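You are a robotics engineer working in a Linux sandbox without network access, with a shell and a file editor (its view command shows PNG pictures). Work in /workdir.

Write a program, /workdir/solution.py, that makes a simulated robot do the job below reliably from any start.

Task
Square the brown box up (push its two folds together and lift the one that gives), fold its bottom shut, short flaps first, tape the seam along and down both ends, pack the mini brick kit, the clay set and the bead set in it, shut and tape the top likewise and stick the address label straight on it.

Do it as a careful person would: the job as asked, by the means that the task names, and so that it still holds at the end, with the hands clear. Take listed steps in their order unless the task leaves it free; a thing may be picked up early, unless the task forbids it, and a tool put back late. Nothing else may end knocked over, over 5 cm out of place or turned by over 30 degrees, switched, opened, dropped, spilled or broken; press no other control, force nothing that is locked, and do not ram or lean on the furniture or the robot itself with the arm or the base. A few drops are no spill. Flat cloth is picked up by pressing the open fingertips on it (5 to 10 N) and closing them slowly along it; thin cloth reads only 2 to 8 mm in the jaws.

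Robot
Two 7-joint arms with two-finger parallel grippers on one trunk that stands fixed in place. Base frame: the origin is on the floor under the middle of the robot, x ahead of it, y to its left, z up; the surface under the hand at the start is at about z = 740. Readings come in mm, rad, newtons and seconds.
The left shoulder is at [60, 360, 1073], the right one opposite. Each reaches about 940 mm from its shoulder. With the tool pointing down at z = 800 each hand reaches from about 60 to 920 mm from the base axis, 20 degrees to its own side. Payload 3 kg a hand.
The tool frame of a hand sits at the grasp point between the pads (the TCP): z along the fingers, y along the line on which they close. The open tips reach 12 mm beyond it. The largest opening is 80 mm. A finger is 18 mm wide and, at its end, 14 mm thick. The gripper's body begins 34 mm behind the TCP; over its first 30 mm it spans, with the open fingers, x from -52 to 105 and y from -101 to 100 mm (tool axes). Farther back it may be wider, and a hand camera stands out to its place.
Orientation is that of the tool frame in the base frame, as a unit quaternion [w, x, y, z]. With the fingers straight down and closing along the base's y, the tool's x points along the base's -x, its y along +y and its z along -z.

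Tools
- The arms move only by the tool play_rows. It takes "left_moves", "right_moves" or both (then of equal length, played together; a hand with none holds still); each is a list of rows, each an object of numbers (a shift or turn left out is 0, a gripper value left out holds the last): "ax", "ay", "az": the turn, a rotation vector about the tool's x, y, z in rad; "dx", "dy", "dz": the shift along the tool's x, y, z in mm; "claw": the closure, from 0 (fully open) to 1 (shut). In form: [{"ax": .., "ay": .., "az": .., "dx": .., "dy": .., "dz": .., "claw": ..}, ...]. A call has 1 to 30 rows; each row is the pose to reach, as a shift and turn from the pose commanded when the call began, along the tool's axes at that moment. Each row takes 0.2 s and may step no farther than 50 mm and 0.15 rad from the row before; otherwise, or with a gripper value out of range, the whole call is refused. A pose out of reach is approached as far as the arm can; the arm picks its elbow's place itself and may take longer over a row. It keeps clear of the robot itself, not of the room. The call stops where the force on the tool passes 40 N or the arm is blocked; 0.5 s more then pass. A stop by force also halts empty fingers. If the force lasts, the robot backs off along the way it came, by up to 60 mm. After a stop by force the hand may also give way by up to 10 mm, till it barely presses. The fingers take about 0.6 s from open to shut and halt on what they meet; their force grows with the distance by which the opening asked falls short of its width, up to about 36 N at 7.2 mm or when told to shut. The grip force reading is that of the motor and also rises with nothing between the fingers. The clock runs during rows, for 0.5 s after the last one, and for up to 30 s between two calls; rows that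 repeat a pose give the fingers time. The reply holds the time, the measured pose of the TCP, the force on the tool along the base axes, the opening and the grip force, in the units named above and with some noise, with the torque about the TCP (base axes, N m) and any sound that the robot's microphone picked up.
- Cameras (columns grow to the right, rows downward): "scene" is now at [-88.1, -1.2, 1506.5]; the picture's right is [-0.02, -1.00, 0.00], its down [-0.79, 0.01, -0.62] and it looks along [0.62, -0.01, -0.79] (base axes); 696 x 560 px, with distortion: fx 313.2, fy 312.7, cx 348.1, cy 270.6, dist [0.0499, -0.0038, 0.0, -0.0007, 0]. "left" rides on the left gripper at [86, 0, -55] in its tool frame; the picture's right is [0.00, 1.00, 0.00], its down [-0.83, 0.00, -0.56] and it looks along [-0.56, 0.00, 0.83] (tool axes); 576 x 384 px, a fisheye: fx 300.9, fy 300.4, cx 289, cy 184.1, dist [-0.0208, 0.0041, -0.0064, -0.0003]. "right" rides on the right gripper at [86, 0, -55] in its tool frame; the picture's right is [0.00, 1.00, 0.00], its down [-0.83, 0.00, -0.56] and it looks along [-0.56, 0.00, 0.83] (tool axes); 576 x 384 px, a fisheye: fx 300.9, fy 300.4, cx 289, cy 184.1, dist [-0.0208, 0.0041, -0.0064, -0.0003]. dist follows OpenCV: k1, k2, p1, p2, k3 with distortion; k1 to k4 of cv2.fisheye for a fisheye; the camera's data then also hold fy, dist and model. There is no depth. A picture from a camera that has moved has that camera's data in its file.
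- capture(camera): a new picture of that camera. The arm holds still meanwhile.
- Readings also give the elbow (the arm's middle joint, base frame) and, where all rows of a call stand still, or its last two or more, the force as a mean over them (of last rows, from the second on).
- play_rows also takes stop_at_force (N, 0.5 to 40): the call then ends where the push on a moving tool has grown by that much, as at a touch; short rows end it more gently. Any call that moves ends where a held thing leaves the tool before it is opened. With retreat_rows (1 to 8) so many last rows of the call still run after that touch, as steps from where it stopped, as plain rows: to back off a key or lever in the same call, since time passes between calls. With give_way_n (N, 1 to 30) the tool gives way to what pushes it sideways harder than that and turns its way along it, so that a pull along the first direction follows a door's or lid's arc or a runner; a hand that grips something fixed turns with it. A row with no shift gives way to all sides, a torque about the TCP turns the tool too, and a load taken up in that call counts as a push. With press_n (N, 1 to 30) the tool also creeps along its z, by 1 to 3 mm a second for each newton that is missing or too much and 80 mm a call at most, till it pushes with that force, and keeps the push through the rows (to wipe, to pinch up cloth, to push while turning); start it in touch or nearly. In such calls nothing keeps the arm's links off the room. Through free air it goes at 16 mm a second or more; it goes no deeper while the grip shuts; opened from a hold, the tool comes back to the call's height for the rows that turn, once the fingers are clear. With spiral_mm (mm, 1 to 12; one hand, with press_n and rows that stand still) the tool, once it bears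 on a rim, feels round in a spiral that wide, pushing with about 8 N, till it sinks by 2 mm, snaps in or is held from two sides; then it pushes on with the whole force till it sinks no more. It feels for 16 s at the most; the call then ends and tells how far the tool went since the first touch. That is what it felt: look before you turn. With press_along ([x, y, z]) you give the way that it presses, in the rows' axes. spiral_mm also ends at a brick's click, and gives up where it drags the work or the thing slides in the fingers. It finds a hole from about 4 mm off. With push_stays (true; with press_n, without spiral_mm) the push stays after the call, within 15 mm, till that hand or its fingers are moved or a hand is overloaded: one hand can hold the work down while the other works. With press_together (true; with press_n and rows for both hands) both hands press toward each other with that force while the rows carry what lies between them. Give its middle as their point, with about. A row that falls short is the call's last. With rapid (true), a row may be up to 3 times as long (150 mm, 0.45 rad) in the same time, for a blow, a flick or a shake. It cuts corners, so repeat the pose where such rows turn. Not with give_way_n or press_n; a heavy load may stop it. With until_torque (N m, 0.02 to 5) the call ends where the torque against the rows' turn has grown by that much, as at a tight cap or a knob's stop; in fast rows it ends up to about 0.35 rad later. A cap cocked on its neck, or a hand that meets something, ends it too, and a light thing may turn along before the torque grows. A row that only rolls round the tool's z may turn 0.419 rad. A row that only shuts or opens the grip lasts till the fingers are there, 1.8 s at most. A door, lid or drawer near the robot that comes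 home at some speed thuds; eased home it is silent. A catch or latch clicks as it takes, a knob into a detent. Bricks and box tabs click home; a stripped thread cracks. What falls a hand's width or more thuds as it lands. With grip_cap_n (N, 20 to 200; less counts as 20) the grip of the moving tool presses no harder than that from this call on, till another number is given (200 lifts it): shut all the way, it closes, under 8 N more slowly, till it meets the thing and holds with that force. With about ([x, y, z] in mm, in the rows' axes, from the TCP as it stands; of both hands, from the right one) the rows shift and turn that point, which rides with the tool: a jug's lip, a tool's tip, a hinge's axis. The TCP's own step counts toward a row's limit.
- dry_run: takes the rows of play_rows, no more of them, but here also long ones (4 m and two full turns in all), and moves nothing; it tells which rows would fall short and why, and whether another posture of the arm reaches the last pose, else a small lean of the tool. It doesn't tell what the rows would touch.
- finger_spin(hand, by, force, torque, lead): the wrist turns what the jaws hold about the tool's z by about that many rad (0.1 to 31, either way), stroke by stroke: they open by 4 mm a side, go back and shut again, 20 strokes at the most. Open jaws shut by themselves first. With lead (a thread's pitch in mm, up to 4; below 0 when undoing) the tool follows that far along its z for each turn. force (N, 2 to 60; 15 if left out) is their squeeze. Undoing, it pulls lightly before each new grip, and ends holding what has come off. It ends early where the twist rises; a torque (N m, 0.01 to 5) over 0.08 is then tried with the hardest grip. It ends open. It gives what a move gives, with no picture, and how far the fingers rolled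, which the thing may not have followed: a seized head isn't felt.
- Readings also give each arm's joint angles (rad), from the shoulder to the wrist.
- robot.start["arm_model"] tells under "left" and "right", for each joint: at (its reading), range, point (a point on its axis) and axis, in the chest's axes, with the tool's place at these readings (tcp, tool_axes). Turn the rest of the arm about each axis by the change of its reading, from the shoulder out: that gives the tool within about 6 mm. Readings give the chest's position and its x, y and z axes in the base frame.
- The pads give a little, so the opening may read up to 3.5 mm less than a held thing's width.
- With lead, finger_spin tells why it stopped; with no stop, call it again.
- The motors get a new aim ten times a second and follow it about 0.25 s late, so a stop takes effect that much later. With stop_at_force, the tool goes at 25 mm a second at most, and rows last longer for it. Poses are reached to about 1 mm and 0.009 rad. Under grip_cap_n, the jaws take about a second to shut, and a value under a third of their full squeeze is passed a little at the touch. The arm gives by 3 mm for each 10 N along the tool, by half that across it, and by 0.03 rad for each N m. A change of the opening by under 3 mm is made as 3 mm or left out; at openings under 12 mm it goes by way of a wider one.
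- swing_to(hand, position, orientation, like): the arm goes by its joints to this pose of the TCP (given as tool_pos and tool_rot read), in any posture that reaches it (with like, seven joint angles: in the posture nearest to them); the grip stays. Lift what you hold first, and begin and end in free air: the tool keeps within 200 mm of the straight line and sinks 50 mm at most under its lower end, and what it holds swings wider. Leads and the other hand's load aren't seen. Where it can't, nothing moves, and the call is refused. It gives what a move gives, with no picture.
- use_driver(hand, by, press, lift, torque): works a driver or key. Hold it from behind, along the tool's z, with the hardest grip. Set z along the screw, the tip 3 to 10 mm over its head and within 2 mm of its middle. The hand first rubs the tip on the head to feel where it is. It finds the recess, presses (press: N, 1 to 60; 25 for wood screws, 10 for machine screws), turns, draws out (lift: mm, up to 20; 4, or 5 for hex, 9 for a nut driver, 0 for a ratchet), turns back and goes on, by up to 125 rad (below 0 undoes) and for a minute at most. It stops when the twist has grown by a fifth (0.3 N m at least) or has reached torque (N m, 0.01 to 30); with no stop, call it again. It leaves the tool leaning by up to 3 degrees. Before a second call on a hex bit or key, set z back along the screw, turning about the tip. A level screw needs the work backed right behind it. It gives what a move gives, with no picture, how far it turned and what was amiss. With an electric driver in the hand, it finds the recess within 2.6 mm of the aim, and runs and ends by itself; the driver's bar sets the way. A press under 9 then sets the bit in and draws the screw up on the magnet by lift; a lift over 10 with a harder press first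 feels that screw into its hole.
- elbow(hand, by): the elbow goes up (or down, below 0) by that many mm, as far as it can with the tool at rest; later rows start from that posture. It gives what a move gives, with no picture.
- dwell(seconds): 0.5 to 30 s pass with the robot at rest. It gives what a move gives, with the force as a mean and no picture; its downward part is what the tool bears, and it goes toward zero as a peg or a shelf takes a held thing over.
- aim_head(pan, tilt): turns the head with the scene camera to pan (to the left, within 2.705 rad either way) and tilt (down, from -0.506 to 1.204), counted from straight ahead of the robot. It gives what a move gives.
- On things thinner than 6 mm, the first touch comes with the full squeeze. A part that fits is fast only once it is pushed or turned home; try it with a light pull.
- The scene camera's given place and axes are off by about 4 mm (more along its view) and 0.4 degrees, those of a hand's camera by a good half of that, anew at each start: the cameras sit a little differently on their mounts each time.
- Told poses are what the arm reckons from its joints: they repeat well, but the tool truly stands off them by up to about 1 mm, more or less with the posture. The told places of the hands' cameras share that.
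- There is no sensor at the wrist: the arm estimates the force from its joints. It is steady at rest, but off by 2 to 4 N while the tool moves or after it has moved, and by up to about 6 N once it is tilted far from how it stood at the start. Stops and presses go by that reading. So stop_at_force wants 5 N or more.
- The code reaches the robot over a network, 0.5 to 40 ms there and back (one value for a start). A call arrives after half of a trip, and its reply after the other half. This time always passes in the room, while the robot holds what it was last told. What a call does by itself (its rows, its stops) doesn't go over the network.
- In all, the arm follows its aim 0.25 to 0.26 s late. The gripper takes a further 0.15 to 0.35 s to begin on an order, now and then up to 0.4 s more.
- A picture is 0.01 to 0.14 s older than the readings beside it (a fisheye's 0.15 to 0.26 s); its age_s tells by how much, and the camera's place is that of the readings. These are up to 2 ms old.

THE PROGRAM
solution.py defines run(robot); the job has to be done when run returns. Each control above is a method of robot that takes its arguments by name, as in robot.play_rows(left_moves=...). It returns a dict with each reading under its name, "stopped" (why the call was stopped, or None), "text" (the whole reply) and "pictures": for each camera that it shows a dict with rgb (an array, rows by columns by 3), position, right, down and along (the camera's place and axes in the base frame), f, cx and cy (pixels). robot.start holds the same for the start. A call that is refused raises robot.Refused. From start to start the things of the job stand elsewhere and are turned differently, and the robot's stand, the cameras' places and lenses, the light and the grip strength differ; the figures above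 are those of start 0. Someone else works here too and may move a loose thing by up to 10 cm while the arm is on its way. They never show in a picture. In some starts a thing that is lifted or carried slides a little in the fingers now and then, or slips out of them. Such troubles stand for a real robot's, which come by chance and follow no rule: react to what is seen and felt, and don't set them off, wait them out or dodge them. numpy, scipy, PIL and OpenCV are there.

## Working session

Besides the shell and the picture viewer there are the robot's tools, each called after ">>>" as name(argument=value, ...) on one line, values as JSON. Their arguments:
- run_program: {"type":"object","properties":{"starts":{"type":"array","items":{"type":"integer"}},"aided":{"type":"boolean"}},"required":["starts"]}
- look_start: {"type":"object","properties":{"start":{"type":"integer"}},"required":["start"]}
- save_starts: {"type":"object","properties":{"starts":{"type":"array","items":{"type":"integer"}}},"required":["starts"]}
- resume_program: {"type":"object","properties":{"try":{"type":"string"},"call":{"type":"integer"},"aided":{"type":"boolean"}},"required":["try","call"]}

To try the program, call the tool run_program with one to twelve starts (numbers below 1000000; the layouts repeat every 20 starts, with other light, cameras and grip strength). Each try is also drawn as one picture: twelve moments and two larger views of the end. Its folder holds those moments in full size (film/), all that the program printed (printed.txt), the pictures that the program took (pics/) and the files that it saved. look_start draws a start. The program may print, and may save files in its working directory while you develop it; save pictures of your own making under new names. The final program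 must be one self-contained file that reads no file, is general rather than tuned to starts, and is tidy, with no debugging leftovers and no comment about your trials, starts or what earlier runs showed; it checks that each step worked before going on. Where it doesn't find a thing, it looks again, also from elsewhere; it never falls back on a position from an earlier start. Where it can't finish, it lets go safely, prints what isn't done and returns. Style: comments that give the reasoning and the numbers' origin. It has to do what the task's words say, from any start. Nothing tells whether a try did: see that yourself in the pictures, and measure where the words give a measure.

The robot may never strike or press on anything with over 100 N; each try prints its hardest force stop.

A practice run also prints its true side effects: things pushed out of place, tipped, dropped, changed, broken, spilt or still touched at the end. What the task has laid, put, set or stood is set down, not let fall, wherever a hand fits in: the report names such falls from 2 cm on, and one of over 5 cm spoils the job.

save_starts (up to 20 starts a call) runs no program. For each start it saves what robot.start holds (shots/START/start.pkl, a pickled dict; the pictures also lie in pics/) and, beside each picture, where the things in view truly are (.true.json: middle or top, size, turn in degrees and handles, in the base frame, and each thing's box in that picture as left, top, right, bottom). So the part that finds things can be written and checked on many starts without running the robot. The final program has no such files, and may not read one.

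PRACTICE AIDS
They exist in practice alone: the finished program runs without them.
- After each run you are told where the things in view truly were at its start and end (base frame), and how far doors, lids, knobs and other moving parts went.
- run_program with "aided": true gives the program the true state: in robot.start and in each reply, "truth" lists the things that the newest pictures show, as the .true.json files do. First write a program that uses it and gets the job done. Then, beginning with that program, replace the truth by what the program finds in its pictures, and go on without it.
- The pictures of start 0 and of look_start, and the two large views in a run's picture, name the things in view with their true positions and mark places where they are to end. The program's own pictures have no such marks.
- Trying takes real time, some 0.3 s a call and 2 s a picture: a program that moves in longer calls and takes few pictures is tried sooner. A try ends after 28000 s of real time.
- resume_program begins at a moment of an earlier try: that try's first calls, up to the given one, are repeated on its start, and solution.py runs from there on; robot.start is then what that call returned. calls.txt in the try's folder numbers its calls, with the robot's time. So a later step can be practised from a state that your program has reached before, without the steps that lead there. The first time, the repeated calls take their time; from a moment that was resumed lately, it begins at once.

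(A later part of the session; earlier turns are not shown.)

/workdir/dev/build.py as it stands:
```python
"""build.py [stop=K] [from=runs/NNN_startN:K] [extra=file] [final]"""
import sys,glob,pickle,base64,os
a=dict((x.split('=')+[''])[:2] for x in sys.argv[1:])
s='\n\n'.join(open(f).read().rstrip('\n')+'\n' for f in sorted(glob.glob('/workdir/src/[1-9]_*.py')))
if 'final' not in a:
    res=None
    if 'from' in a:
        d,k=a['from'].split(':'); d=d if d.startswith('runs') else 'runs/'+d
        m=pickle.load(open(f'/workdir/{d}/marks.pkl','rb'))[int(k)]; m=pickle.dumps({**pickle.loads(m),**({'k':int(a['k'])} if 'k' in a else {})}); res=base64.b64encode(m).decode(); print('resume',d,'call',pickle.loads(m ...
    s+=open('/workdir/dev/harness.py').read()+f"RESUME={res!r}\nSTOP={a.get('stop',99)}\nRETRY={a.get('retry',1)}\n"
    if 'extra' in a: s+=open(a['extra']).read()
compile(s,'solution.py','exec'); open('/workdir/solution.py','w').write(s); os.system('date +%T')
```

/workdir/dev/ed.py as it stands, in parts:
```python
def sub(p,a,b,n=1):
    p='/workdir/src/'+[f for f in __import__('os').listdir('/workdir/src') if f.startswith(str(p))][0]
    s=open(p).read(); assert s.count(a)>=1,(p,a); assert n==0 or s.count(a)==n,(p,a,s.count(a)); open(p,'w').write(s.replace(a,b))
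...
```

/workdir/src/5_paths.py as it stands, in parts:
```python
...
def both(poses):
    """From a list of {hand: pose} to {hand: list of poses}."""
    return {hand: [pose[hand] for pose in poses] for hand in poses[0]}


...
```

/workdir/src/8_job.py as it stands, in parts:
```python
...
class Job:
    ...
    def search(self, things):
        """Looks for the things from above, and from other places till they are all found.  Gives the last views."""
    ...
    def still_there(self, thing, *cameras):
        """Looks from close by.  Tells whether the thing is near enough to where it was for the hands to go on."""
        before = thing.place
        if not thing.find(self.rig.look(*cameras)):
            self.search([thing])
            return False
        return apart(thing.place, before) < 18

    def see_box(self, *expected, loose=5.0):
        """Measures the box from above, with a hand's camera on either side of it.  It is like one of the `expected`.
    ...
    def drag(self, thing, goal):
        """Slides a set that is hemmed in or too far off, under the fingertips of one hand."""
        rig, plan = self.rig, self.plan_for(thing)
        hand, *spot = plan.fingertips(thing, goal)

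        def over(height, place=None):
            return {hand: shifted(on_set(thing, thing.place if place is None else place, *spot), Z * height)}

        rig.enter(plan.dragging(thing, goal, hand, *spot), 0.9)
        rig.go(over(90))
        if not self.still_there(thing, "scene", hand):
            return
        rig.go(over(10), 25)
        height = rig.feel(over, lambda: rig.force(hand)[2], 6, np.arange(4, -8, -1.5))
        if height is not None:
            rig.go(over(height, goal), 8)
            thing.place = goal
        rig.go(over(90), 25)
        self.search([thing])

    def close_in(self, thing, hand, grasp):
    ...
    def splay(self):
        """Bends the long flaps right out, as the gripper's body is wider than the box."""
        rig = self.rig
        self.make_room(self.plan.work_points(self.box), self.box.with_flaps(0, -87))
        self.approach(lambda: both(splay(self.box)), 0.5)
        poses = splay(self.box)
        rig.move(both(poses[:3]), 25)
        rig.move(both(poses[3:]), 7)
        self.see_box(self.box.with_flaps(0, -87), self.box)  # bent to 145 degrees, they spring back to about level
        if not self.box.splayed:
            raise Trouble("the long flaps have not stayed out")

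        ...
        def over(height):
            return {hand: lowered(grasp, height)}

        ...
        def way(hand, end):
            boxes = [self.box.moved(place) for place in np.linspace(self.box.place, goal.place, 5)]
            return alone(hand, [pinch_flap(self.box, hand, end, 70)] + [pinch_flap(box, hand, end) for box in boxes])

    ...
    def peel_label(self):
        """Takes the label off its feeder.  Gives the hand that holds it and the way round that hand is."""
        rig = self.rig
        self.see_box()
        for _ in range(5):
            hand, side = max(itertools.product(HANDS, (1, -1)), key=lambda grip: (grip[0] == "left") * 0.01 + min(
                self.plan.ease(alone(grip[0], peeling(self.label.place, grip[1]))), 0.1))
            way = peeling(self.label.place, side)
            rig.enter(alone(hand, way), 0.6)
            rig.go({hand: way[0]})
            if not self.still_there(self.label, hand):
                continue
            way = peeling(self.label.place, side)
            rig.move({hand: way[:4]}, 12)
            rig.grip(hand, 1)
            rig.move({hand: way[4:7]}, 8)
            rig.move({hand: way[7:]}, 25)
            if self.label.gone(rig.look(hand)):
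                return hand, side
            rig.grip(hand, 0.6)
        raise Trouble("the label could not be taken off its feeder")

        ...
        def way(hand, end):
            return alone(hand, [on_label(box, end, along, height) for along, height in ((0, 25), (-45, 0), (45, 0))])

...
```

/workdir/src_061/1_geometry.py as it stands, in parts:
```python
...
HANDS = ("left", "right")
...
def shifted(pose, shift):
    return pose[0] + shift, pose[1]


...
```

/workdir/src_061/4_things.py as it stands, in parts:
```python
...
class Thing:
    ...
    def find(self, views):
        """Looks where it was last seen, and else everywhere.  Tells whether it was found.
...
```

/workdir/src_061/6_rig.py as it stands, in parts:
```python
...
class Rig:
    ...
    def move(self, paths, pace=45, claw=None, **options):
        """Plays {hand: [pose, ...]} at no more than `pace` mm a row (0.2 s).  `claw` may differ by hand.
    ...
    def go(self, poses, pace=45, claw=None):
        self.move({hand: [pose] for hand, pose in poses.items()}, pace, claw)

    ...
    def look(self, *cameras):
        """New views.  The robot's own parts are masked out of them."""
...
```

```bash
cd /workdir; PYTHONPATH=dev python - <<'E'
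from ed import *
sub(8, '''        rig = self.rig
        self.see_box()
        for _ in range(5):
            hand, side = max(''', '''        rig = self.rig
        self.see_box()
        self.label.find(rig.look("scene", *HANDS))
        for _ in range(5):
            hand, side = max(''')
sub(8, '''            rig.go({hand: way[0]})
            if not self.still_there(self.label, hand):
                continue
''', '''            rig.go({hand: way[0]})
            before = self.label.place
            if not self.still_there(self.label, hand):
                continue
            self.label.place = (before + self.label.place) / 2  # looks from two sides err by 2.5 mm, each its own way
''')
sub(8, '''        if height is not None:
            rig.go(over(height, goal), 8)
            thing.place = goal
        rig.go(over(90), 25)
        self.search([thing])''', '''        if height is not None:
            with contextlib.suppress(Stopped):  # it slides at under 8 N, unless it has run into something
                rig.move(both([over(height, goal)]), stop_at_force=15)
                thing.place = goal
        rig.go({hand: shifted(rig.aim[hand], Z * 90)}, 25)
        self.search([thing])''')
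E
grep -n "def fingertips" -B2 -A22 src/7_plan.py; grep -n "def dragging" -A14 src/7_plan.py; grep -n "def freer_place" -A22 src/7_plan.py; grep -n "def on_set" -A10 src/5_paths.py; sleep 100; cat /tmp/all_new.txt | cut -c1-150
```

```text
224-        return Among(Obstacles(self.fixed), alone(hand, [shifted(poses[0], Z * 90), *poses, shifted(poses[1], Z * 90)]))
225-
226:    def fingertips(self, thing, goal):
227-        """How a hand can bear on a set all the way to `goal`: (hand, along, orientation).  Leaning adds reach."""
228-        end, yaws = SETS[thing.name][1] / 2 - 10, sorted(range(-160, 181, 20), key=abs)
229-        options = ((hand, along, lean(-heading(yaw), -tip)) for along in (0, end, -end) for yaw in yaws
230-                   for tip in (2, 20, 40) for hand in HANDS)
231-        return self.pick(options, lambda option: sweep(self.dragging(thing, goal, *option), 8),
232-                         lambda option: [self.dragging(thing, goal, *option)])
221:    def dragging(self, thing, goal, hand, *spot):
222-        """A hand's way down onto a set, along with it and up again."""
223-        poses = [on_set(thing, place, *spot) for place in (thing.place, goal)]
224-        return Among(Obstacles(self.fixed), alone(hand, [shifted(poses[0], Z * 90), *poses, shifted(poses[1], Z * 90)]))
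225-
226-    def fingertips(self, thing, goal):
227-        """How a hand can bear on a set all the way to `goal`: (hand, along, orientation).  Leaning adds reach."""
228-        end, yaws = SETS[thing.name][1] / 2 - 10, sorted(range(-160, 181, 20), key=abs)
229-        options = ((hand, along, lean(-heading(yaw), -tip)) for along in (0, end, -end) for yaw in yaws
230-                   for tip in (2, 20, 40) for hand in HANDS)
231-        return self.pick(options, lambda option: sweep(self.dragging(thing, goal, *option), 8),
232-                         lambda option: [self.dragging(thing, goal, *option)])
201:    def freer_place(self, thing, onward):
202-        """The nearest place, a straight slide away, where a set can be picked up with ease; or None.
203-
204-        A hand that points down reaches 780 mm from its shoulder.
205-        """
206-        others, shoulders = Obstacles(self.fixed), [arm.points[1][:2] for arm in self.rig.arms.values()]
207-
208-        def block(place):
209-            return filling(placed(thing.shape, place), 15)
210-
211-        least = min(others.room(block(thing.place)), self.ROOM) - 1
212-        for shift in sorted(itertools.product(range(-160, 161, 20), range(-160, 161, 20), [0]), key=norm)[5:]:
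213-            place = thing.place + shift
214-            if cdist([place[:2]], shoulders).min() < 780 and self.on_table(block(place)) \
215-                    and all(others.room(block(between)) > least for between in np.linspace(thing.place, place, 9)) \
216-                    and max(set_grasp(thing, place, end, others)[1] for end in (1, -1)) >= self.ROOM \
217-                    and self.grasp(thing, place, onward)[0] > self.EASY:
218-                return place
219-        return None
220-
221-    def dragging(self, thing, goal, hand, *spot):
222-        """A hand's way down onto a set, along with it and up again."""
223-        poses = [on_set(thing, place, *spot) for place in (thing.place, goal)]
315:def on_set(thing, place, along, R):
316-    """Fingertips on the top of a set at `place`, so far along it from its middle."""
317-    return put(vec(place[0], place[1], TABLE + SETS[thing.name][3]) + heading(place[2]) * along, R, TOE)
318-
319-
320-def into_box(box, name, grasp, end, height):
321-    """The hand that holds a set `height` over the place where it lets go.
322-
323-    The gripper's body is wider than the box, so the two big sets are lowered till it meets the rim.
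324-    They go side by side, with the hand rolled by 7 degrees so that the body's inner end dips into the
325-    box.  The small one goes across on top, between the ends of the short flaps, with the body inside.
 0 [440 -180 68] guns [460 -200 90] [430 -150 68] clL(room 2) beR brL clR beR guns | sim 631s swings 17 cpu 19
 2 clL slide[-15. 30. 0.] [440 -180 68] guns [480 -140 90] [430 -150 68] brR clR beR guns | sim 644s swings 25 cpu 22
 4 [470 -180 68] guns [500 -240 90] [470 -120 68] brL clL beR gun | sim 597s swings 16 cpu 16
 6 brR [440 -180 68] gun drag[0. 60. 0.] beL [480 -200 90] lim14=0.00 [430 -150 68] beL brR clR beL guns | sim 692s swings 29 cpu 27
 8 brL slide[-30. 0. 8.] [440 -180 68] guns [480 -180 90] [430 -150 68] brL clR beL guns | sim 641s swings 25 cpu 18
10 [440 -180 68] guns [480 -180 90] [430 -150 68] brL clR beL(room 3) guns | sim 605s swings 22 cpu 14
12 [440 -180 68] gun [480 -180 100] [430 -210 61] brL clR beR guns | sim 612s swings 25 cpu 20
14 [440 -180 68] guns [480 -160 90] [430 -150 68] brL clR beL(room 4) guns | sim 617s swings 24 cpu 17
16 slide[0. -15. 0.] [440 -180 68] guns beR [480 -180 90] [430 -150 68] beR brL clR beR guns | sim 652s swings 20 cpu 17
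18 slide[-30. 15. 16.] [450 -210 68] gap6=20 gun [500 -300 110] [490 -270 54] brR clR beL guns | sim 622s swings 20 cpu 77
 1 [440 -180 68] guns [460 -180 90] [430 -150 68] brL clR beR guns | sim 604s swings 20 cpu 15
 3 slide[-15. 0. 0.] [420 -150 68] guns [480 -160 90] [420 -150 68] beL brR clR beL guns | sim 650s swings 25 cpu 25
 5 slide[0. 30. 0.] [440 -180 68] guns [460 -180 90] [430 -210 61] brL clR beL guns | sim 614s swings 20 cpu 23
 7 [440 -180 68] guns [480 -220 90] [430 -150 68] brR clR beL guns | sim 594s swings 17 cpu 16
 9 slide[0. -15. 8.] clL slide[0. 0. 8.] [430 -180 68] gap6=30 guns [480 -180 90] lim14=0.05 [410 -150 68] beL brR clR beL guns | sim 698s swings 32 c
11 [440 -180 68] guns [480 -180 90] [430 -150 68] beR brL clL beR guns gap29=28 | sim 640s swings 28 cpu 15
13 [440 -180 68] guns [480 -140 90] [430 -150 68] beR brL clR beR guns | sim 614s swings 20 cpu 23
15 [440 -180 68] guns [460 -160 90] drag[0. 40. 0.] beL [430 -150 68] beL brR drag[-20. -20. 0.] clR beL guns | sim 688s swings 28 cpu 16
17 slide[-15. -15. 0.] [440 -180 68] guns [480 -180 90] [430 -150 68] brL clR beR guns | sim 628s swings 25 cpu 15
19 [440 -180 68] guns [480 -180 90] [430 -150 68] brL clR drag[-20. -20. 0.] beR guns | sim 627s swings 22 cpu 16
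```

```bash
cd /workdir; python dev/lint.py; cp -r src src_070; python dev/build.py
```

```text
no doc ['__init__', '__init__', '__init__', '__init__']
long [] 2465
11:20:06
```

>>> run_program(starts=[100,104,88,89,90,91,92,93,94,95,96,98], aided=true)

```text
start 100: the program ran to its end; ended at 917 s after 760 calls; force stops 0; side effects: none; picture: runs/070_start100/film.png
truly, at the start (base frame, mm): brown box middle [470.0, -155.0, 742.0], turned -90.0 degrees; mini brick kit middle [347.0, 144.0, 760.0], turned 100.0 degrees; brown box inside top [425.0, -155.0, 828.0], turned -90.0 degrees; clay set middle [611.0, 2.0, 760.0], turned -175.0 degrees; bead set middle [677.0, -171.0, 757.0], turned 130.0 degrees; address label middle [570.0, 120.0, 815.0], turned -90.0 degrees; brown box back top flap middle [564.0, -325.0, 752.0], turned to 0.0 degrees (shut 90.0, open 0.0); brown box back wall middle [470.0, -325.0, 752.0], turned to 178.0 degrees (shut 90.0, open 0.0); brown box back bottom flap middle [376.0, -325.0, 752.0], turned to 0.0 degrees (shut 90.0, open 0.0); label feeder middle [596.0, 120.0, 777.0], turned -90.0 degrees; red tape gun middle [479.0, -596.0, 769.0], turned 10.0 degrees; brown box front top flap middle [564.0, -155.0, 742.0], turned to 0.0 degrees (shut 90.0, open 0.0); brown box left top flap middle [560.0, -120.0, 749.0], turned to 0.0 degrees (shut 90.0, open 0.0); brown box left wall middle [470.0, -120.0, 749.0], turned to 2.0 degrees (shut 90.0, open 0.0); brown box front bottom flap middle [376.0, -155.0, 742.0], turned to 0.0 degrees (shut 90.0, open 0.0); brown box left bottom flap middle [380.0, -120.0, 749.0], turned to 0.0 degrees (shut 90.0, open 0.0)
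truly, at the end (base frame, mm): brown box middle [509.0, -183.0, 792.0], turned -111.0 degrees; address label middle [386.0, -145.0, 845.0], turned 160.0 degrees; brown box left top flap middle [457.0, -81.0, 839.0], turned to 89.9 degrees (shut 90.0, open 0.0); brown box right top flap middle [398.0, -226.0, 839.0], turned to 89.9 degrees (shut 90.0, open 0.0); brown box left wall middle [472.0, -40.0, 792.0], turned to 88.3 degrees (shut 90.0, open 0.0); brown box front top flap middle [469.0, -167.0, 843.0], turned to 90.1 degrees (shut 90.0, open 0.0); label feeder middle [596.0, 120.0, 777.0], turned -90.0 degrees; brown box right wall middle [383.0, -267.0, 792.0], turned to 88.3 degrees (shut 90.0, open 0.0); brown box back top flap middle [386.0, -140.0, 843.0], turned to 90.2 degrees (shut 90.0, open 0.0); red tape gun middle [480.0, -593.0, 769.0], turned 11.0 degrees; brown box back wall middle [346.0, -124.0, 792.0], turned to 91.7 degrees (shut 90.0, open 0.0)
truly, parts that move: brown box back top flap turns from 90 (shut) to 0 (open) degrees: 0 at the start, -82.7 to 90.3 on the way, 90.2 at the end; brown box back wall turns from 90 (shut) to 0 (open) degrees: 178 at the start, 45.5 to 178 on the way, 91.7 at the end; brown box back bottom flap turns from 90 (shut) to 0 (open) degrees: 0 at the start, 0 to 90.5 on the way, 90 at the end; brown box front top flap turns from 90 (shut) to 0 (open) degrees: 0 at the start, -81.7 to 90.5 on the way, 90.1 at the end; brown box left top flap turns from 90 (shut) to 0 (open) degrees: 0 at the start, 0 to 122.9 on the way, 89.9 at the end; brown box left wall turns from 90 (shut) to 0 (open) degrees: 2 at the start, 2 to 134.5 on the way, 88.3 at the end; brown box front bottom flap turns from 90 (shut) to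 0 (open) degrees: 0 at the start, 0 to 90.4 on the way, 90 at the end; brown box left bottom flap turns from 90 (shut) to 0 (open) degrees: 0 at the start, 0 to 163.3 on the way, 89.7 at the end
The box is packed, taped and labelled.

start 104: the program ran to its end; ended at 807 s after 669 calls; force stops 0; side effects: none; picture: runs/070_start104/film.png
truly, at the start (base frame, mm): brown box middle [492.0, -159.0, 742.0], turned -87.0 degrees; mini brick kit middle [485.0, 158.0, 760.0], turned -93.0 degrees; brown box inside top [447.0, -162.0, 828.0], turned -87.0 degrees; clay set middle [589.0, 257.0, 760.0], turned 79.0 degrees; bead set middle [775.0, -167.0, 757.0], turned -148.0 degrees; address label middle [647.0, 69.0, 815.0], turned -76.0 degrees; brown box back top flap middle [594.0, -325.0, 752.0], turned to 0.0 degrees (shut 90.0, open 0.0); brown box back wall middle [500.0, -329.0, 752.0], turned to 178.0 degrees (shut 90.0, open 0.0); brown box back bottom flap middle [407.0, -334.0, 752.0], turned to 0.0 degrees (shut 90.0, open 0.0); brown box front top flap middle [586.0, -155.0, 742.0], turned to 0.0 degrees (shut 90.0, open 0.0); red tape gun middle [679.0, -551.0, 769.0], turned 14.0 degrees; brown box left top flap middle [580.0, -120.0, 749.0], turned to 0.0 degrees (shut 90.0, open 0.0); label feeder middle [672.0, 76.0, 777.0], turned -76.0 degrees; brown box left wall middle [490.0, -124.0, 749.0], turned to 2.0 degrees (shut 90.0, open 0.0); brown box front bottom flap middle [398.0, -164.0, 742.0], turned to 0.0 degrees (shut 90.0, open 0.0); brown box left bottom flap middle [400.0, -129.0, 749.0], turned to 0.0 degrees (shut 90.0, open 0.0)
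truly, at the end (base frame, mm): brown box middle [541.0, -179.0, 792.0], turned -112.0 degrees; address label middle [420.0, -134.0, 845.0], turned 158.0 degrees; brown box left top flap middle [489.0, -76.0, 839.0], turned to 89.9 degrees (shut 90.0, open 0.0); brown box right top flap middle [429.0, -222.0, 839.0], turned to 89.9 degrees (shut 90.0, open 0.0); brown box left wall middle [504.0, -36.0, 792.0], turned to 88.7 degrees (shut 90.0, open 0.0); brown box front top flap middle [501.0, -163.0, 843.0], turned to 90.2 degrees (shut 90.0, open 0.0); brown box right wall middle [414.0, -262.0, 792.0], turned to 88.7 degrees (shut 90.0, open 0.0); brown box back top flap middle [418.0, -135.0, 843.0], turned to 90.2 degrees (shut 90.0, open 0.0); label feeder middle [672.0, 76.0, 777.0], turned -76.0 degrees; brown box back wall middle [378.0, -119.0, 792.0], turned to 91.3 degrees (shut 90.0, open 0.0); red tape gun middle [677.0, -549.0, 769.0], turned 16.0 degrees
truly, parts that move: brown box back top flap turns from 90 (shut) to 0 (open) degrees: 0 at the start, -82.5 to 90.3 on the way, 90.2 at the end; brown box back wall turns from 90 (shut) to 0 (open) degrees: 178 at the start, 45.1 to 178 on the way, 91.3 at the end; brown box back bottom flap turns from 90 (shut) to 0 (open) degrees: 0 at the start, 0 to 90.5 on the way, 90 at the end; brown box front top flap turns from 90 (shut) to 0 (open) degrees: 0 at the start, -81.2 to 90.5 on the way, 90.2 at the end; brown box left top flap turns from 90 (shut) to 0 (open) degrees: 0 at the start, 0 to 121.3 on the way, 89.9 at the end; brown box left wall turns from 90 (shut) to 0 (open) degrees: 2 at the start, 2 to 134.9 on the way, 88.7 at the end; brown box front bottom flap turns from 90 (shut) to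 0 (open) degrees: 0 at the start, 0 to 90.4 on the way, 90 at the end; brown box left bottom flap turns from 90 (shut) to 0 (open) degrees: 0 at the start, 0 to 163.8 on the way, 89.7 at the end
The box is packed, taped and labelled.

start 88: the program ran to its end; ended at 876 s after 719 calls; force stops 0; side effects: none; picture: runs/070_start88/film.png
truly, at the start (base frame, mm): brown box middle [471.0, -131.0, 742.0], turned -70.0 degrees; mini brick kit middle [467.0, 75.0, 760.0], turned -12.0 degrees; brown box inside top [429.0, -146.0, 828.0], turned -70.0 degrees; clay set middle [505.0, 243.0, 760.0], turned -63.0 degrees; bead set middle [757.0, -34.0, 757.0], turned -101.0 degrees; address label middle [634.0, 149.0, 815.0], turned -87.0 degrees; brown box back top flap middle [618.0, -257.0, 752.0], turned to 0.0 degrees (shut 90.0, open 0.0); label feeder middle [660.0, 150.0, 777.0], turned -87.0 degrees; brown box back wall middle [530.0, -290.0, 752.0], turned to 178.0 degrees (shut 90.0, open 0.0); brown box front top flap middle [559.0, -98.0, 742.0], turned to 0.0 degrees (shut 90.0, open 0.0); brown box left top flap middle [543.0, -66.0, 749.0], turned to 0.0 degrees (shut 90.0, open 0.0); brown box back bottom flap middle [442.0, -323.0, 752.0], turned to 0.0 degrees (shut 90.0, open 0.0); brown box left wall middle [458.0, -98.0, 749.0], turned to 2.0 degrees (shut 90.0, open 0.0); red tape gun middle [634.0, -491.0, 769.0], turned 34.0 degrees; brown box front bottom flap middle [383.0, -163.0, 742.0], turned to 0.0 degrees (shut 90.0, open 0.0); brown box left bottom flap middle [374.0, -129.0, 749.0], turned to 0.0 degrees (shut 90.0, open 0.0)
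truly, at the end (base frame, mm): brown box middle [511.0, -180.0, 792.0], turned -112.0 degrees; address label middle [389.0, -136.0, 845.0], turned 157.0 degrees; brown box left top flap middle [461.0, -76.0, 839.0], turned to 89.9 degrees (shut 90.0, open 0.0); brown box right top flap middle [399.0, -221.0, 839.0], turned to 89.9 degrees (shut 90.0, open 0.0); brown box left wall middle [476.0, -36.0, 792.0], turned to 88.9 degrees (shut 90.0, open 0.0); brown box front top flap middle [471.0, -164.0, 843.0], turned to 90.1 degrees (shut 90.0, open 0.0); brown box right wall middle [383.0, -261.0, 792.0], turned to 88.9 degrees (shut 90.0, open 0.0); brown box back top flap middle [389.0, -133.0, 843.0], turned to 90.2 degrees (shut 90.0, open 0.0); label feeder middle [660.0, 150.0, 777.0], turned -87.0 degrees; red tape gun middle [639.0, -492.0, 769.0], turned 35.0 degrees; brown box back wall middle [349.0, -117.0, 792.0], turned to 91.1 degrees (shut 90.0, open 0.0)
truly, parts that move: brown box back top flap turns from 90 (shut) to 0 (open) degrees: 0 at the start, -82.6 to 90.3 on the way, 90.2 at the end; brown box back wall turns from 90 (shut) to 0 (open) degrees: 178 at the start, 45.6 to 178 on the way, 91.1 at the end; brown box front top flap turns from 90 (shut) to 0 (open) degrees: 0 at the start, -82 to 90.5 on the way, 90.1 at the end; brown box left top flap turns from 90 (shut) to 0 (open) degrees: 0 at the start, 0 to 120.3 on the way, 89.9 at the end; brown box back bottom flap turns from 90 (shut) to 0 (open) degrees: 0 at the start, 0 to 90.5 on the way, 90 at the end; brown box left wall turns from 90 (shut) to 0 (open) degrees: 2 at the start, 2 to 134.4 on the way, 88.9 at the end; brown box front bottom flap turns from 90 (shut) to 0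 (open) degrees: 0 at the start, 0 to 90.4 on the way, 90 at the end; brown box left bottom flap turns from 90 (shut) to 0 (open) degrees: 0 at the start, 0 to 162.4 on the way, 89.7 at the end
The box is packed, taped and labelled.

start 89: the program ran to its end; ended at 908 s after 725 calls; force stops 0; side effects: none; picture: runs/070_start89/film.png
truly, at the start (base frame, mm): brown box middle [487.0, -73.0, 742.0], turned -112.0 degrees; mini brick kit middle [357.0, 214.0, 760.0], turned -91.0 degrees; brown box inside top [446.0, -57.0, 828.0], turned -112.0 degrees; clay set middle [486.0, 190.0, 760.0], turned -88.0 degrees; bead set middle [703.0, -89.0, 757.0], turned 91.0 degrees; address label middle [609.0, 186.0, 815.0], turned -86.0 degrees; label feeder middle [635.0, 188.0, 777.0], turned -86.0 degrees; brown box back top flap middle [512.0, -265.0, 752.0], turned to 0.0 degrees (shut 90.0, open 0.0); brown box front top flap middle [574.0, -107.0, 742.0], turned to 0.0 degrees (shut 90.0, open 0.0); brown box left top flap middle [584.0, -73.0, 749.0], turned to 0.0 degrees (shut 90.0, open 0.0); brown box back wall middle [425.0, -231.0, 752.0], turned to 178.0 degrees (shut 90.0, open 0.0); brown box left wall middle [500.0, -40.0, 749.0], turned to 2.0 degrees (shut 90.0, open 0.0); brown box back bottom flap middle [337.0, -196.0, 752.0], turned to 0.0 degrees (shut 90.0, open 0.0); brown box front bottom flap middle [400.0, -38.0, 742.0], turned to 0.0 degrees (shut 90.0, open 0.0); brown box left bottom flap middle [416.0, -7.0, 749.0], turned to 0.0 degrees (shut 90.0, open 0.0); box leaflet middle [880.0, -139.0, 873.0], turned -96.0 degrees
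truly, at the end (base frame, mm): brown box middle [491.0, -177.0, 792.0], turned -112.0 degrees; address label middle [364.0, -149.0, 845.0], turned 158.0 degrees; brown box left top flap middle [439.0, -74.0, 839.0], turned to 89.9 degrees (shut 90.0, open 0.0); brown box right top flap middle [380.0, -220.0, 839.0], turned to 89.9 degrees (shut 90.0, open 0.0); brown box left wall middle [454.0, -34.0, 792.0], turned to 88.6 degrees (shut 90.0, open 0.0); brown box front top flap middle [451.0, -161.0, 843.0], turned to 90.2 degrees (shut 90.0, open 0.0); brown box right wall middle [364.0, -261.0, 792.0], turned to 88.6 degrees (shut 90.0, open 0.0); brown box back top flap middle [368.0, -133.0, 843.0], turned to 90.2 degrees (shut 90.0, open 0.0); red tape gun middle [492.0, -480.0, 769.0], turned 1.0 degrees; label feeder middle [635.0, 188.0, 777.0], turned -86.0 degrees; brown box back wall middle [328.0, -117.0, 792.0], turned to 91.4 degrees (shut 90.0, open 0.0)
truly, parts that move: brown box back top flap turns from 90 (shut) to 0 (open) degrees: 0 at the start, -82.8 to 90.3 on the way, 90.2 at the end; brown box front top flap turns from 90 (shut) to 0 (open) degrees: 0 at the start, -81.5 to 90.5 on the way, 90.2 at the end; brown box left top flap turns from 90 (shut) to 0 (open) degrees: 0 at the start, 0 to 117.4 on the way, 89.9 at the end; brown box back wall turns from 90 (shut) to 0 (open) degrees: 178 at the start, 45.4 to 178 on the way, 91.4 at the end; brown box left wall turns from 90 (shut) to 0 (open) degrees: 2 at the start, 2 to 134.6 on the way, 88.6 at the end; brown box back bottom flap turns from 90 (shut) to 0 (open) degrees: 0 at the start, 0 to 90.5 on the way, 90 at the end; brown box front bottom flap turns from 90 (shut) to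 0 (open) degrees: 0 at the start, 0 to 90.4 on the way, 90 at the end; brown box left bottom flap turns from 90 (shut) to 0 (open) degrees: 0 at the start, 0 to 162.1 on the way, 89.7 at the end
The box is packed, taped and labelled.

start 90: the program ran to its end; ended at 965 s after 769 calls; force stops 0; side effects: none; picture: runs/070_start90/film.png
truly, at the start (base frame, mm): brown box middle [500.0, -140.0, 742.0], turned -76.0 degrees; mini brick kit middle [386.0, 194.0, 760.0], turned -88.0 degrees; brown box inside top [457.0, -151.0, 828.0], turned -76.0 degrees; clay set middle [489.0, 157.0, 760.0], turned -70.0 degrees; bead set middle [743.0, 2.0, 757.0], turned -94.0 degrees; address label middle [628.0, 214.0, 815.0], turned -103.0 degrees; label feeder middle [654.0, 208.0, 777.0], turned -103.0 degrees; brown box left wall middle [492.0, -106.0, 749.0], turned to 2.0 degrees (shut 90.0, open 0.0); brown box back wall middle [542.0, -304.0, 752.0], turned to 178.0 degrees (shut 90.0, open 0.0); brown box front bottom flap middle [409.0, -163.0, 742.0], turned to 0.0 degrees (shut 90.0, open 0.0); brown box left bottom flap middle [404.0, -128.0, 749.0], turned to 0.0 degrees (shut 90.0, open 0.0); brown box front top flap middle [591.0, -116.0, 742.0], turned to 0.0 degrees (shut 90.0, open 0.0); brown box back bottom flap middle [451.0, -327.0, 752.0], turned to 0.0 degrees (shut 90.0, open 0.0); brown box left top flap middle [579.0, -83.0, 749.0], turned to 0.0 degrees (shut 90.0, open 0.0); brown box back top flap middle [633.0, -281.0, 752.0], turned to 0.0 degrees (shut 90.0, open 0.0); red tape gun middle [527.0, -536.0, 769.0], turned 0.0 degrees
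truly, at the end (base frame, mm): brown box middle [488.0, -171.0, 792.0], turned -109.0 degrees; address label middle [359.0, -135.0, 845.0], turned 160.0 degrees; brown box left top flap middle [433.0, -70.0, 839.0], turned to 89.9 degrees (shut 90.0, open 0.0); brown box right top flap middle [379.0, -218.0, 839.0], turned to 89.9 degrees (shut 90.0, open 0.0); brown box left wall middle [446.0, -29.0, 792.0], turned to 88.5 degrees (shut 90.0, open 0.0); brown box front top flap middle [448.0, -156.0, 843.0], turned to 90.1 degrees (shut 90.0, open 0.0); brown box right wall middle [365.0, -259.0, 792.0], turned to 88.5 degrees (shut 90.0, open 0.0); brown box back top flap middle [364.0, -131.0, 843.0], turned to 90.2 degrees (shut 90.0, open 0.0); red tape gun middle [528.0, -532.0, 769.0], turned 2.0 degrees; label feeder middle [654.0, 208.0, 777.0], turned -103.0 degrees; brown box back wall middle [323.0, -117.0, 792.0], turned to 91.5 degrees (shut 90.0, open 0.0)
truly, parts that move: brown box left wall turns from 90 (shut) to 0 (open) degrees: 2 at the start, 2 to 134.5 on the way, 88.5 at the end; brown box back wall turns from 90 (shut) to 0 (open) degrees: 178 at the start, 45.5 to 178 on the way, 91.5 at the end; brown box front bottom flap turns from 90 (shut) to 0 (open) degrees: 0 at the start, 0 to 90.4 on the way, 90 at the end; brown box left bottom flap turns from 90 (shut) to 0 (open) degrees: 0 at the start, 0 to 162.1 on the way, 89.8 at the end; brown box front top flap turns from 90 (shut) to 0 (open) degrees: 0 at the start, -81.1 to 90.5 on the way, 90.1 at the end; brown box back bottom flap turns from 90 (shut) to 0 (open) degrees: 0 at the start, 0 to 90.5 on the way, 90 at the end; brown box left top flap turns from 90 (shut) to 0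 (open) degrees: 0 at the start, 0 to 122.4 on the way, 89.9 at the end; brown box back top flap turns from 90 (shut) to 0 (open) degrees: 0 at the start, -82.7 to 90.3 on the way, 90.2 at the end
[21 fold_long_flaps call 518] Could not shut and tape the top: a pose was out of reach.
The box is packed, taped and labelled.

start 91: the program ran to its end; ended at 888 s after 718 calls; force stops 0; side effects: none; picture: runs/070_start91/film.png
truly, at the start (base frame, mm): brown box middle [397.0, -53.0, 742.0], turned -83.0 degrees; mini brick kit middle [450.0, 203.0, 760.0], turned -158.0 degrees; brown box inside top [352.0, -59.0, 828.0], turned -83.0 degrees; clay set middle [685.0, -33.0, 760.0], turned -91.0 degrees; bead set middle [675.0, -274.0, 757.0], turned -97.0 degrees; address label middle [659.0, 142.0, 815.0], turned -103.0 degrees; brown box back top flap middle [510.0, -211.0, 752.0], turned to 0.0 degrees (shut 90.0, open 0.0); brown box back wall middle [417.0, -222.0, 752.0], turned to 178.0 degrees (shut 90.0, open 0.0); label feeder middle [685.0, 136.0, 777.0], turned -103.0 degrees; brown box left top flap middle [482.0, -8.0, 749.0], turned to 0.0 degrees (shut 90.0, open 0.0); brown box back bottom flap middle [324.0, -233.0, 752.0], turned to 0.0 degrees (shut 90.0, open 0.0); brown box left wall middle [393.0, -19.0, 749.0], turned to 2.0 degrees (shut 90.0, open 0.0); brown box front top flap middle [490.0, -42.0, 742.0], turned to 0.0 degrees (shut 90.0, open 0.0); brown box left bottom flap middle [303.0, -29.0, 749.0], turned to 0.0 degrees (shut 90.0, open 0.0); red tape gun middle [586.0, -580.0, 769.0], turned 0.0 degrees
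truly, at the end (base frame, mm): brown box middle [510.0, -181.0, 792.0], turned -112.0 degrees; address label middle [390.0, -135.0, 845.0], turned 158.0 degrees; brown box left top flap middle [459.0, -77.0, 839.0], turned to 89.9 degrees (shut 90.0, open 0.0); brown box right top flap middle [398.0, -222.0, 839.0], turned to 89.9 degrees (shut 90.0, open 0.0); brown box left wall middle [475.0, -37.0, 792.0], turned to 88.6 degrees (shut 90.0, open 0.0); brown box front top flap middle [470.0, -164.0, 843.0], turned to 90.1 degrees (shut 90.0, open 0.0); brown box right wall middle [382.0, -262.0, 792.0], turned to 88.6 degrees (shut 90.0, open 0.0); brown box back top flap middle [388.0, -134.0, 843.0], turned to 90.2 degrees (shut 90.0, open 0.0); label feeder middle [685.0, 136.0, 777.0], turned -103.0 degrees; brown box back wall middle [348.0, -118.0, 792.0], turned to 91.4 degrees (shut 90.0, open 0.0); red tape gun middle [590.0, -575.0, 769.0], turned 1.0 degrees
truly, parts that move: brown box back top flap turns from 90 (shut) to 0 (open) degrees: 0 at the start, -82.7 to 90.3 on the way, 90.2 at the end; brown box back wall turns from 90 (shut) to 0 (open) degrees: 178 at the start, 45.5 to 178 on the way, 91.4 at the end; brown box left top flap turns from 90 (shut) to 0 (open) degrees: 0 at the start, 0 to 122.3 on the way, 89.9 at the end; brown box back bottom flap turns from 90 (shut) to 0 (open) degrees: 0 at the start, 0 to 90.5 on the way, 90 at the end; brown box left wall turns from 90 (shut) to 0 (open) degrees: 2 at the start, 2 to 134.5 on the way, 88.6 at the end; brown box front top flap turns from 90 (shut) to 0 (open) degrees: 0 at the start, -81.1 to 90.5 on the way, 90.1 at the end; brown box left bottom flap turns from 90 (shut) to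 0 (open) degrees: 0 at the start, 0 to 165.3 on the way, 89.7 at the end; brown box front bottom flap turns from 90 (shut) to 0 (open) degrees: 0 at the start, 0 to 90.5 on the way, 90 at the end
The box is packed, taped and labelled.

start 92: the program ran to its end; ended at 839 s after 664 calls; force stops 0; side effects: none; picture: runs/070_start92/film.png
truly, at the start (base frame, mm): brown box middle [455.0, -199.0, 742.0], turned -100.0 degrees; mini brick kit middle [350.0, 79.0, 760.0], turned 106.0 degrees; brown box inside top [411.0, -191.0, 828.0], turned -100.0 degrees; clay set middle [458.0, 157.0, 760.0], turned 82.0 degrees; bead set middle [663.0, -345.0, 757.0], turned 149.0 degrees; address label middle [640.0, 80.0, 815.0], turned -66.0 degrees; brown box back wall middle [424.0, -366.0, 752.0], turned to 178.0 degrees (shut 90.0, open 0.0); brown box back bottom flap middle [332.0, -349.0, 752.0], turned to 0.0 degrees (shut 90.0, open 0.0); brown box back top flap middle [517.0, -383.0, 752.0], turned to 0.0 degrees (shut 90.0, open 0.0); label feeder middle [664.0, 91.0, 777.0], turned -66.0 degrees; brown box front bottom flap middle [363.0, -182.0, 742.0], turned to 0.0 degrees (shut 90.0, open 0.0); brown box left wall middle [461.0, -164.0, 749.0], turned to 2.0 degrees (shut 90.0, open 0.0); brown box left bottom flap middle [373.0, -148.0, 749.0], turned to 0.0 degrees (shut 90.0, open 0.0); brown box front top flap middle [547.0, -216.0, 742.0], turned to 0.0 degrees (shut 90.0, open 0.0); brown box left top flap middle [550.0, -181.0, 749.0], turned to 0.0 degrees (shut 90.0, open 0.0); red tape gun middle [503.0, -622.0, 769.0], turned 32.0 degrees
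truly, at the end (base frame, mm): brown box middle [506.0, -251.0, 792.0], turned -119.0 degrees; address label middle [391.0, -194.0, 845.0], turned 152.0 degrees; brown box left top flap middle [467.0, -143.0, 839.0], turned to 89.9 degrees (shut 90.0, open 0.0); brown box right top flap middle [391.0, -280.0, 839.0], turned to 89.9 degrees (shut 90.0, open 0.0); brown box front top flap middle [468.0, -231.0, 843.0], turned to 90.1 degrees (shut 90.0, open 0.0); brown box left wall middle [487.0, -104.0, 792.0], turned to 88.9 degrees (shut 90.0, open 0.0); brown box back top flap middle [390.0, -192.0, 843.0], turned to 90.2 degrees (shut 90.0, open 0.0); brown box right wall middle [371.0, -318.0, 792.0], turned to 88.9 degrees (shut 90.0, open 0.0); red tape gun middle [503.0, -624.0, 769.0], turned 33.0 degrees; label feeder middle [664.0, 91.0, 777.0], turned -66.0 degrees; brown box back wall middle [352.0, -171.0, 792.0], turned to 91.1 degrees (shut 90.0, open 0.0)
truly, parts that move: brown box back wall turns from 90 (shut) to 0 (open) degrees: 178 at the start, 45.2 to 178 on the way, 91.1 at the end; brown box back bottom flap turns from 90 (shut) to 0 (open) degrees: 0 at the start, 0 to 90.5 on the way, 90 at the end; brown box back top flap turns from 90 (shut) to 0 (open) degrees: 0 at the start, -82.8 to 90.3 on the way, 90.2 at the end; brown box front bottom flap turns from 90 (shut) to 0 (open) degrees: 0 at the start, 0 to 90.4 on the way, 90 at the end; brown box left wall turns from 90 (shut) to 0 (open) degrees: 2 at the start, 2 to 134.8 on the way, 88.9 at the end; brown box left bottom flap turns from 90 (shut) to 0 (open) degrees: 0 at the start, 0 to 163.2 on the way, 89.7 at the end; brown box front top flap turns from 90 (shut) to 0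 (open) degrees: 0 at the start, -81.8 to 90.5 on the way, 90.1 at the end; brown box left top flap turns from 90 (shut) to 0 (open) degrees: 0 at the start, 0 to 120.3 on the way, 89.9 at the end
The box is packed, taped and labelled.

start 93: the program ran to its end; ended at 828 s after 665 calls; force stops 0; side effects: none; picture: runs/070_start93/film.png
truly, at the start (base frame, mm): brown box middle [470.0, -55.0, 742.0], turned -90.0 degrees; mini brick kit middle [432.0, 252.0, 760.0], turned 28.0 degrees; brown box inside top [425.0, -55.0, 828.0], turned -90.0 degrees; clay set middle [683.0, -29.0, 760.0], turned 62.0 degrees; bead set middle [690.0, -221.0, 757.0], turned 65.0 degrees; address label middle [570.0, 220.0, 815.0], turned -90.0 degrees; label feeder middle [596.0, 220.0, 777.0], turned -90.0 degrees; brown box back top flap middle [564.0, -225.0, 752.0], turned to 0.0 degrees (shut 90.0, open 0.0); brown box back wall middle [470.0, -225.0, 752.0], turned to 178.0 degrees (shut 90.0, open 0.0); brown box back bottom flap middle [376.0, -225.0, 752.0], turned to 0.0 degrees (shut 90.0, open 0.0); brown box front top flap middle [564.0, -55.0, 742.0], turned to 0.0 degrees (shut 90.0, open 0.0); brown box left top flap middle [560.0, -20.0, 749.0], turned to 0.0 degrees (shut 90.0, open 0.0); brown box left wall middle [470.0, -20.0, 749.0], turned to 2.0 degrees (shut 90.0, open 0.0); brown box front bottom flap middle [376.0, -55.0, 742.0], turned to 0.0 degrees (shut 90.0, open 0.0); brown box left bottom flap middle [380.0, -20.0, 749.0], turned to 0.0 degrees (shut 90.0, open 0.0); red tape gun middle [479.0, -496.0, 769.0], turned 10.0 degrees
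truly, at the end (base frame, mm): brown box middle [500.0, -180.0, 792.0], turned -112.0 degrees; address label middle [377.0, -140.0, 845.0], turned 159.0 degrees; brown box left top flap middle [448.0, -77.0, 839.0], turned to 89.9 degrees (shut 90.0, open 0.0); brown box right top flap middle [389.0, -223.0, 839.0], turned to 89.9 degrees (shut 90.0, open 0.0); brown box left wall middle [463.0, -37.0, 792.0], turned to 88.8 degrees (shut 90.0, open 0.0); brown box front top flap middle [460.0, -164.0, 843.0], turned to 90.1 degrees (shut 90.0, open 0.0); brown box right wall middle [374.0, -263.0, 792.0], turned to 88.8 degrees (shut 90.0, open 0.0); red tape gun middle [480.0, -490.0, 769.0], turned 11.0 degrees; brown box back top flap middle [377.0, -135.0, 843.0], turned to 90.2 degrees (shut 90.0, open 0.0); label feeder middle [596.0, 220.0, 777.0], turned -90.0 degrees; brown box back wall middle [337.0, -119.0, 792.0], turned to 91.2 degrees (shut 90.0, open 0.0)
truly, parts that move: brown box back top flap turns from 90 (shut) to 0 (open) degrees: 0 at the start, -82.5 to 90.3 on the way, 90.2 at the end; brown box back wall turns from 90 (shut) to 0 (open) degrees: 178 at the start, 45.4 to 178 on the way, 91.2 at the end; brown box back bottom flap turns from 90 (shut) to 0 (open) degrees: 0 at the start, 0 to 90.5 on the way, 90 at the end; brown box front top flap turns from 90 (shut) to 0 (open) degrees: 0 at the start, -80.7 to 90.5 on the way, 90.1 at the end; brown box left top flap turns from 90 (shut) to 0 (open) degrees: 0 at the start, 0 to 121.5 on the way, 89.9 at the end; brown box left wall turns from 90 (shut) to 0 (open) degrees: 2 at the start, 2 to 134.6 on the way, 88.8 at the end; brown box front bottom flap turns from 90 (shut) to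 0 (open) degrees: 0 at the start, 0 to 90.4 on the way, 90 at the end; brown box left bottom flap turns from 90 (shut) to 0 (open) degrees: 0 at the start, 0 to 163.9 on the way, 89.7 at the end
The box is packed, taped and labelled.

start 94: the program ran to its end; ended at 831 s after 672 calls; force stops 0; side effects: none; picture: runs/070_start94/film.png
truly, at the start (base frame, mm): brown box middle [549.0, -15.0, 742.0], turned -64.0 degrees; mini brick kit middle [419.0, 355.0, 760.0], turned -161.0 degrees; brown box inside top [509.0, -35.0, 828.0], turned -64.0 degrees; clay set middle [454.0, 195.0, 760.0], turned -158.0 degrees; bead set middle [729.0, 137.0, 757.0], turned -4.0 degrees; address label middle [692.0, 250.0, 815.0], turned -87.0 degrees; brown box back wall middle [624.0, -168.0, 752.0], turned to 178.0 degrees (shut 90.0, open 0.0); brown box back bottom flap middle [540.0, -209.0, 752.0], turned to 0.0 degrees (shut 90.0, open 0.0); brown box back top flap middle [708.0, -127.0, 752.0], turned to 0.0 degrees (shut 90.0, open 0.0); brown box front bottom flap middle [465.0, -57.0, 742.0], turned to 0.0 degrees (shut 90.0, open 0.0); brown box left wall middle [534.0, 16.0, 749.0], turned to 2.0 degrees (shut 90.0, open 0.0); brown box left bottom flap middle [453.0, -23.0, 749.0], turned to 0.0 degrees (shut 90.0, open 0.0); brown box front top flap middle [633.0, 26.0, 742.0], turned to 0.0 degrees (shut 90.0, open 0.0); brown box left top flap middle [615.0, 56.0, 749.0], turned to 0.0 degrees (shut 90.0, open 0.0); label feeder middle [718.0, 252.0, 777.0], turned -87.0 degrees; box leaflet middle [901.0, -155.0, 873.0], turned -83.0 degrees
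truly, at the end (base frame, mm): brown box middle [504.0, -182.0, 792.0], turned -112.0 degrees; address label middle [382.0, -135.0, 845.0], turned 158.0 degrees; brown box left top flap middle [453.0, -79.0, 839.0], turned to 89.9 degrees (shut 90.0, open 0.0); brown box right top flap middle [392.0, -224.0, 839.0], turned to 89.9 degrees (shut 90.0, open 0.0); brown box left wall middle [468.0, -38.0, 792.0], turned to 88.4 degrees (shut 90.0, open 0.0); brown box front top flap middle [464.0, -166.0, 843.0], turned to 90.1 degrees (shut 90.0, open 0.0); brown box right wall middle [377.0, -264.0, 792.0], turned to 88.4 degrees (shut 90.0, open 0.0); brown box back top flap middle [382.0, -137.0, 843.0], turned to 90.2 degrees (shut 90.0, open 0.0); red tape gun middle [590.0, -442.0, 769.0], turned 21.0 degrees; brown box back wall middle [341.0, -121.0, 792.0], turned to 91.6 degrees (shut 90.0, open 0.0)
truly, parts that move: brown box back wall turns from 90 (shut) to 0 (open) degrees: 178 at the start, 45.3 to 178 on the way, 91.6 at the end; brown box back bottom flap turns from 90 (shut) to 0 (open) degrees: 0 at the start, 0 to 90.4 on the way, 90 at the end; brown box back top flap turns from 90 (shut) to 0 (open) degrees: 0 at the start, -82.7 to 90.3 on the way, 90.2 at the end; brown box front bottom flap turns from 90 (shut) to 0 (open) degrees: 0 at the start, 0 to 90.4 on the way, 90 at the end; brown box left wall turns from 90 (shut) to 0 (open) degrees: 2 at the start, 2 to 134.7 on the way, 88.4 at the end; brown box left bottom flap turns from 90 (shut) to 0 (open) degrees: 0 at the start, 0 to 162 on the way, 89.7 at the end; brown box front top flap turns from 90 (shut) to 0 (open) degrees: 0 at the start, -81.2 to 90.5 on the way, 90.1 at the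 end; brown box left top flap turns from 90 (shut) to 0 (open) degrees: 0 at the start, 0 to 119.7 on the way, 89.9 at the end
The box is packed, taped and labelled.

start 95: the program ran to its end; ended at 315 s after 275 calls; force stops 0; side effects: none; picture: runs/070_start95/film.png
truly, at the start (base frame, mm): brown box middle [420.0, -55.0, 742.0], turned -90.0 degrees; mini brick kit middle [308.0, 217.0, 760.0], turned 74.0 degrees; brown box inside top [375.0, -55.0, 828.0], turned -90.0 degrees; clay set middle [408.0, 239.0, 760.0], turned 96.0 degrees; bead set middle [647.0, -61.0, 757.0], turned 80.0 degrees; address label middle [520.0, 220.0, 815.0], turned -90.0 degrees; box leaflet middle [819.0, -160.0, 873.0], turned -90.0 degrees; brown box back top flap middle [514.0, -225.0, 752.0], turned to 0.0 degrees (shut 90.0, open 0.0); label feeder middle [546.0, 220.0, 777.0], turned -90.0 degrees; brown box front top flap middle [514.0, -55.0, 742.0], turned to 0.0 degrees (shut 90.0, open 0.0); brown box back wall middle [420.0, -225.0, 752.0], turned to 178.0 degrees (shut 90.0, open 0.0); brown box left top flap middle [510.0, -20.0, 749.0], turned to 0.0 degrees (shut 90.0, open 0.0); brown box left wall middle [420.0, -20.0, 749.0], turned to 2.0 degrees (shut 90.0, open 0.0); brown box back bottom flap middle [326.0, -225.0, 752.0], turned to 0.0 degrees (shut 90.0, open 0.0); red tape gun middle [429.0, -496.0, 769.0], turned 10.0 degrees; brown box front bottom flap middle [326.0, -55.0, 742.0], turned to 0.0 degrees (shut 90.0, open 0.0)
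truly, at the end (base frame, mm): brown box middle [356.0, -151.0, 876.0], turned -109.0 degrees; mini brick kit middle [308.0, 217.0, 760.0], turned 74.0 degrees; brown box inside top [438.0, -180.0, 921.0], turned -109.0 degrees; clay set middle [408.0, 239.0, 760.0], turned 96.0 degrees; bead set middle [647.0, -61.0, 757.0], turned 80.0 degrees; address label middle [520.0, 220.0, 815.0], turned -90.0 degrees; red tape gun middle [426.0, -496.0, 769.0], turned 11.0 degrees; brown box right wall middle [397.0, -296.0, 876.0], turned to 88.8 degrees (shut 90.0, open 0.0); brown box right top flap middle [397.0, -296.0, 787.0], turned to -0.0 degrees (shut 90.0, open 0.0); brown box front bottom flap middle [397.0, -165.0, 927.0], turned to 90.4 degrees (shut 90.0, open 0.0); brown box right bottom flap middle [412.0, -256.0, 920.0], turned to 94.0 degrees (shut 90.0, open 0.0); brown box back bottom flap middle [478.0, -197.0, 927.0], turned to 90.2 degrees (shut 90.0, open 0.0); brown box left bottom flap middle [463.0, -107.0, 921.0], turned to 93.5 degrees (shut 90.0, open 0.0); brown box back wall middle [519.0, -211.0, 876.0], turned to 91.2 degrees (shut 90.0, open 0.0); brown box left wall middle [478.0, -66.0, 876.0], turned to 88.8 degrees (shut 90.0, open 0.0); brown box back top flap middle [517.0, -211.0, 783.0], turned to 2.2 degrees (shut 90.0, open 0.0)
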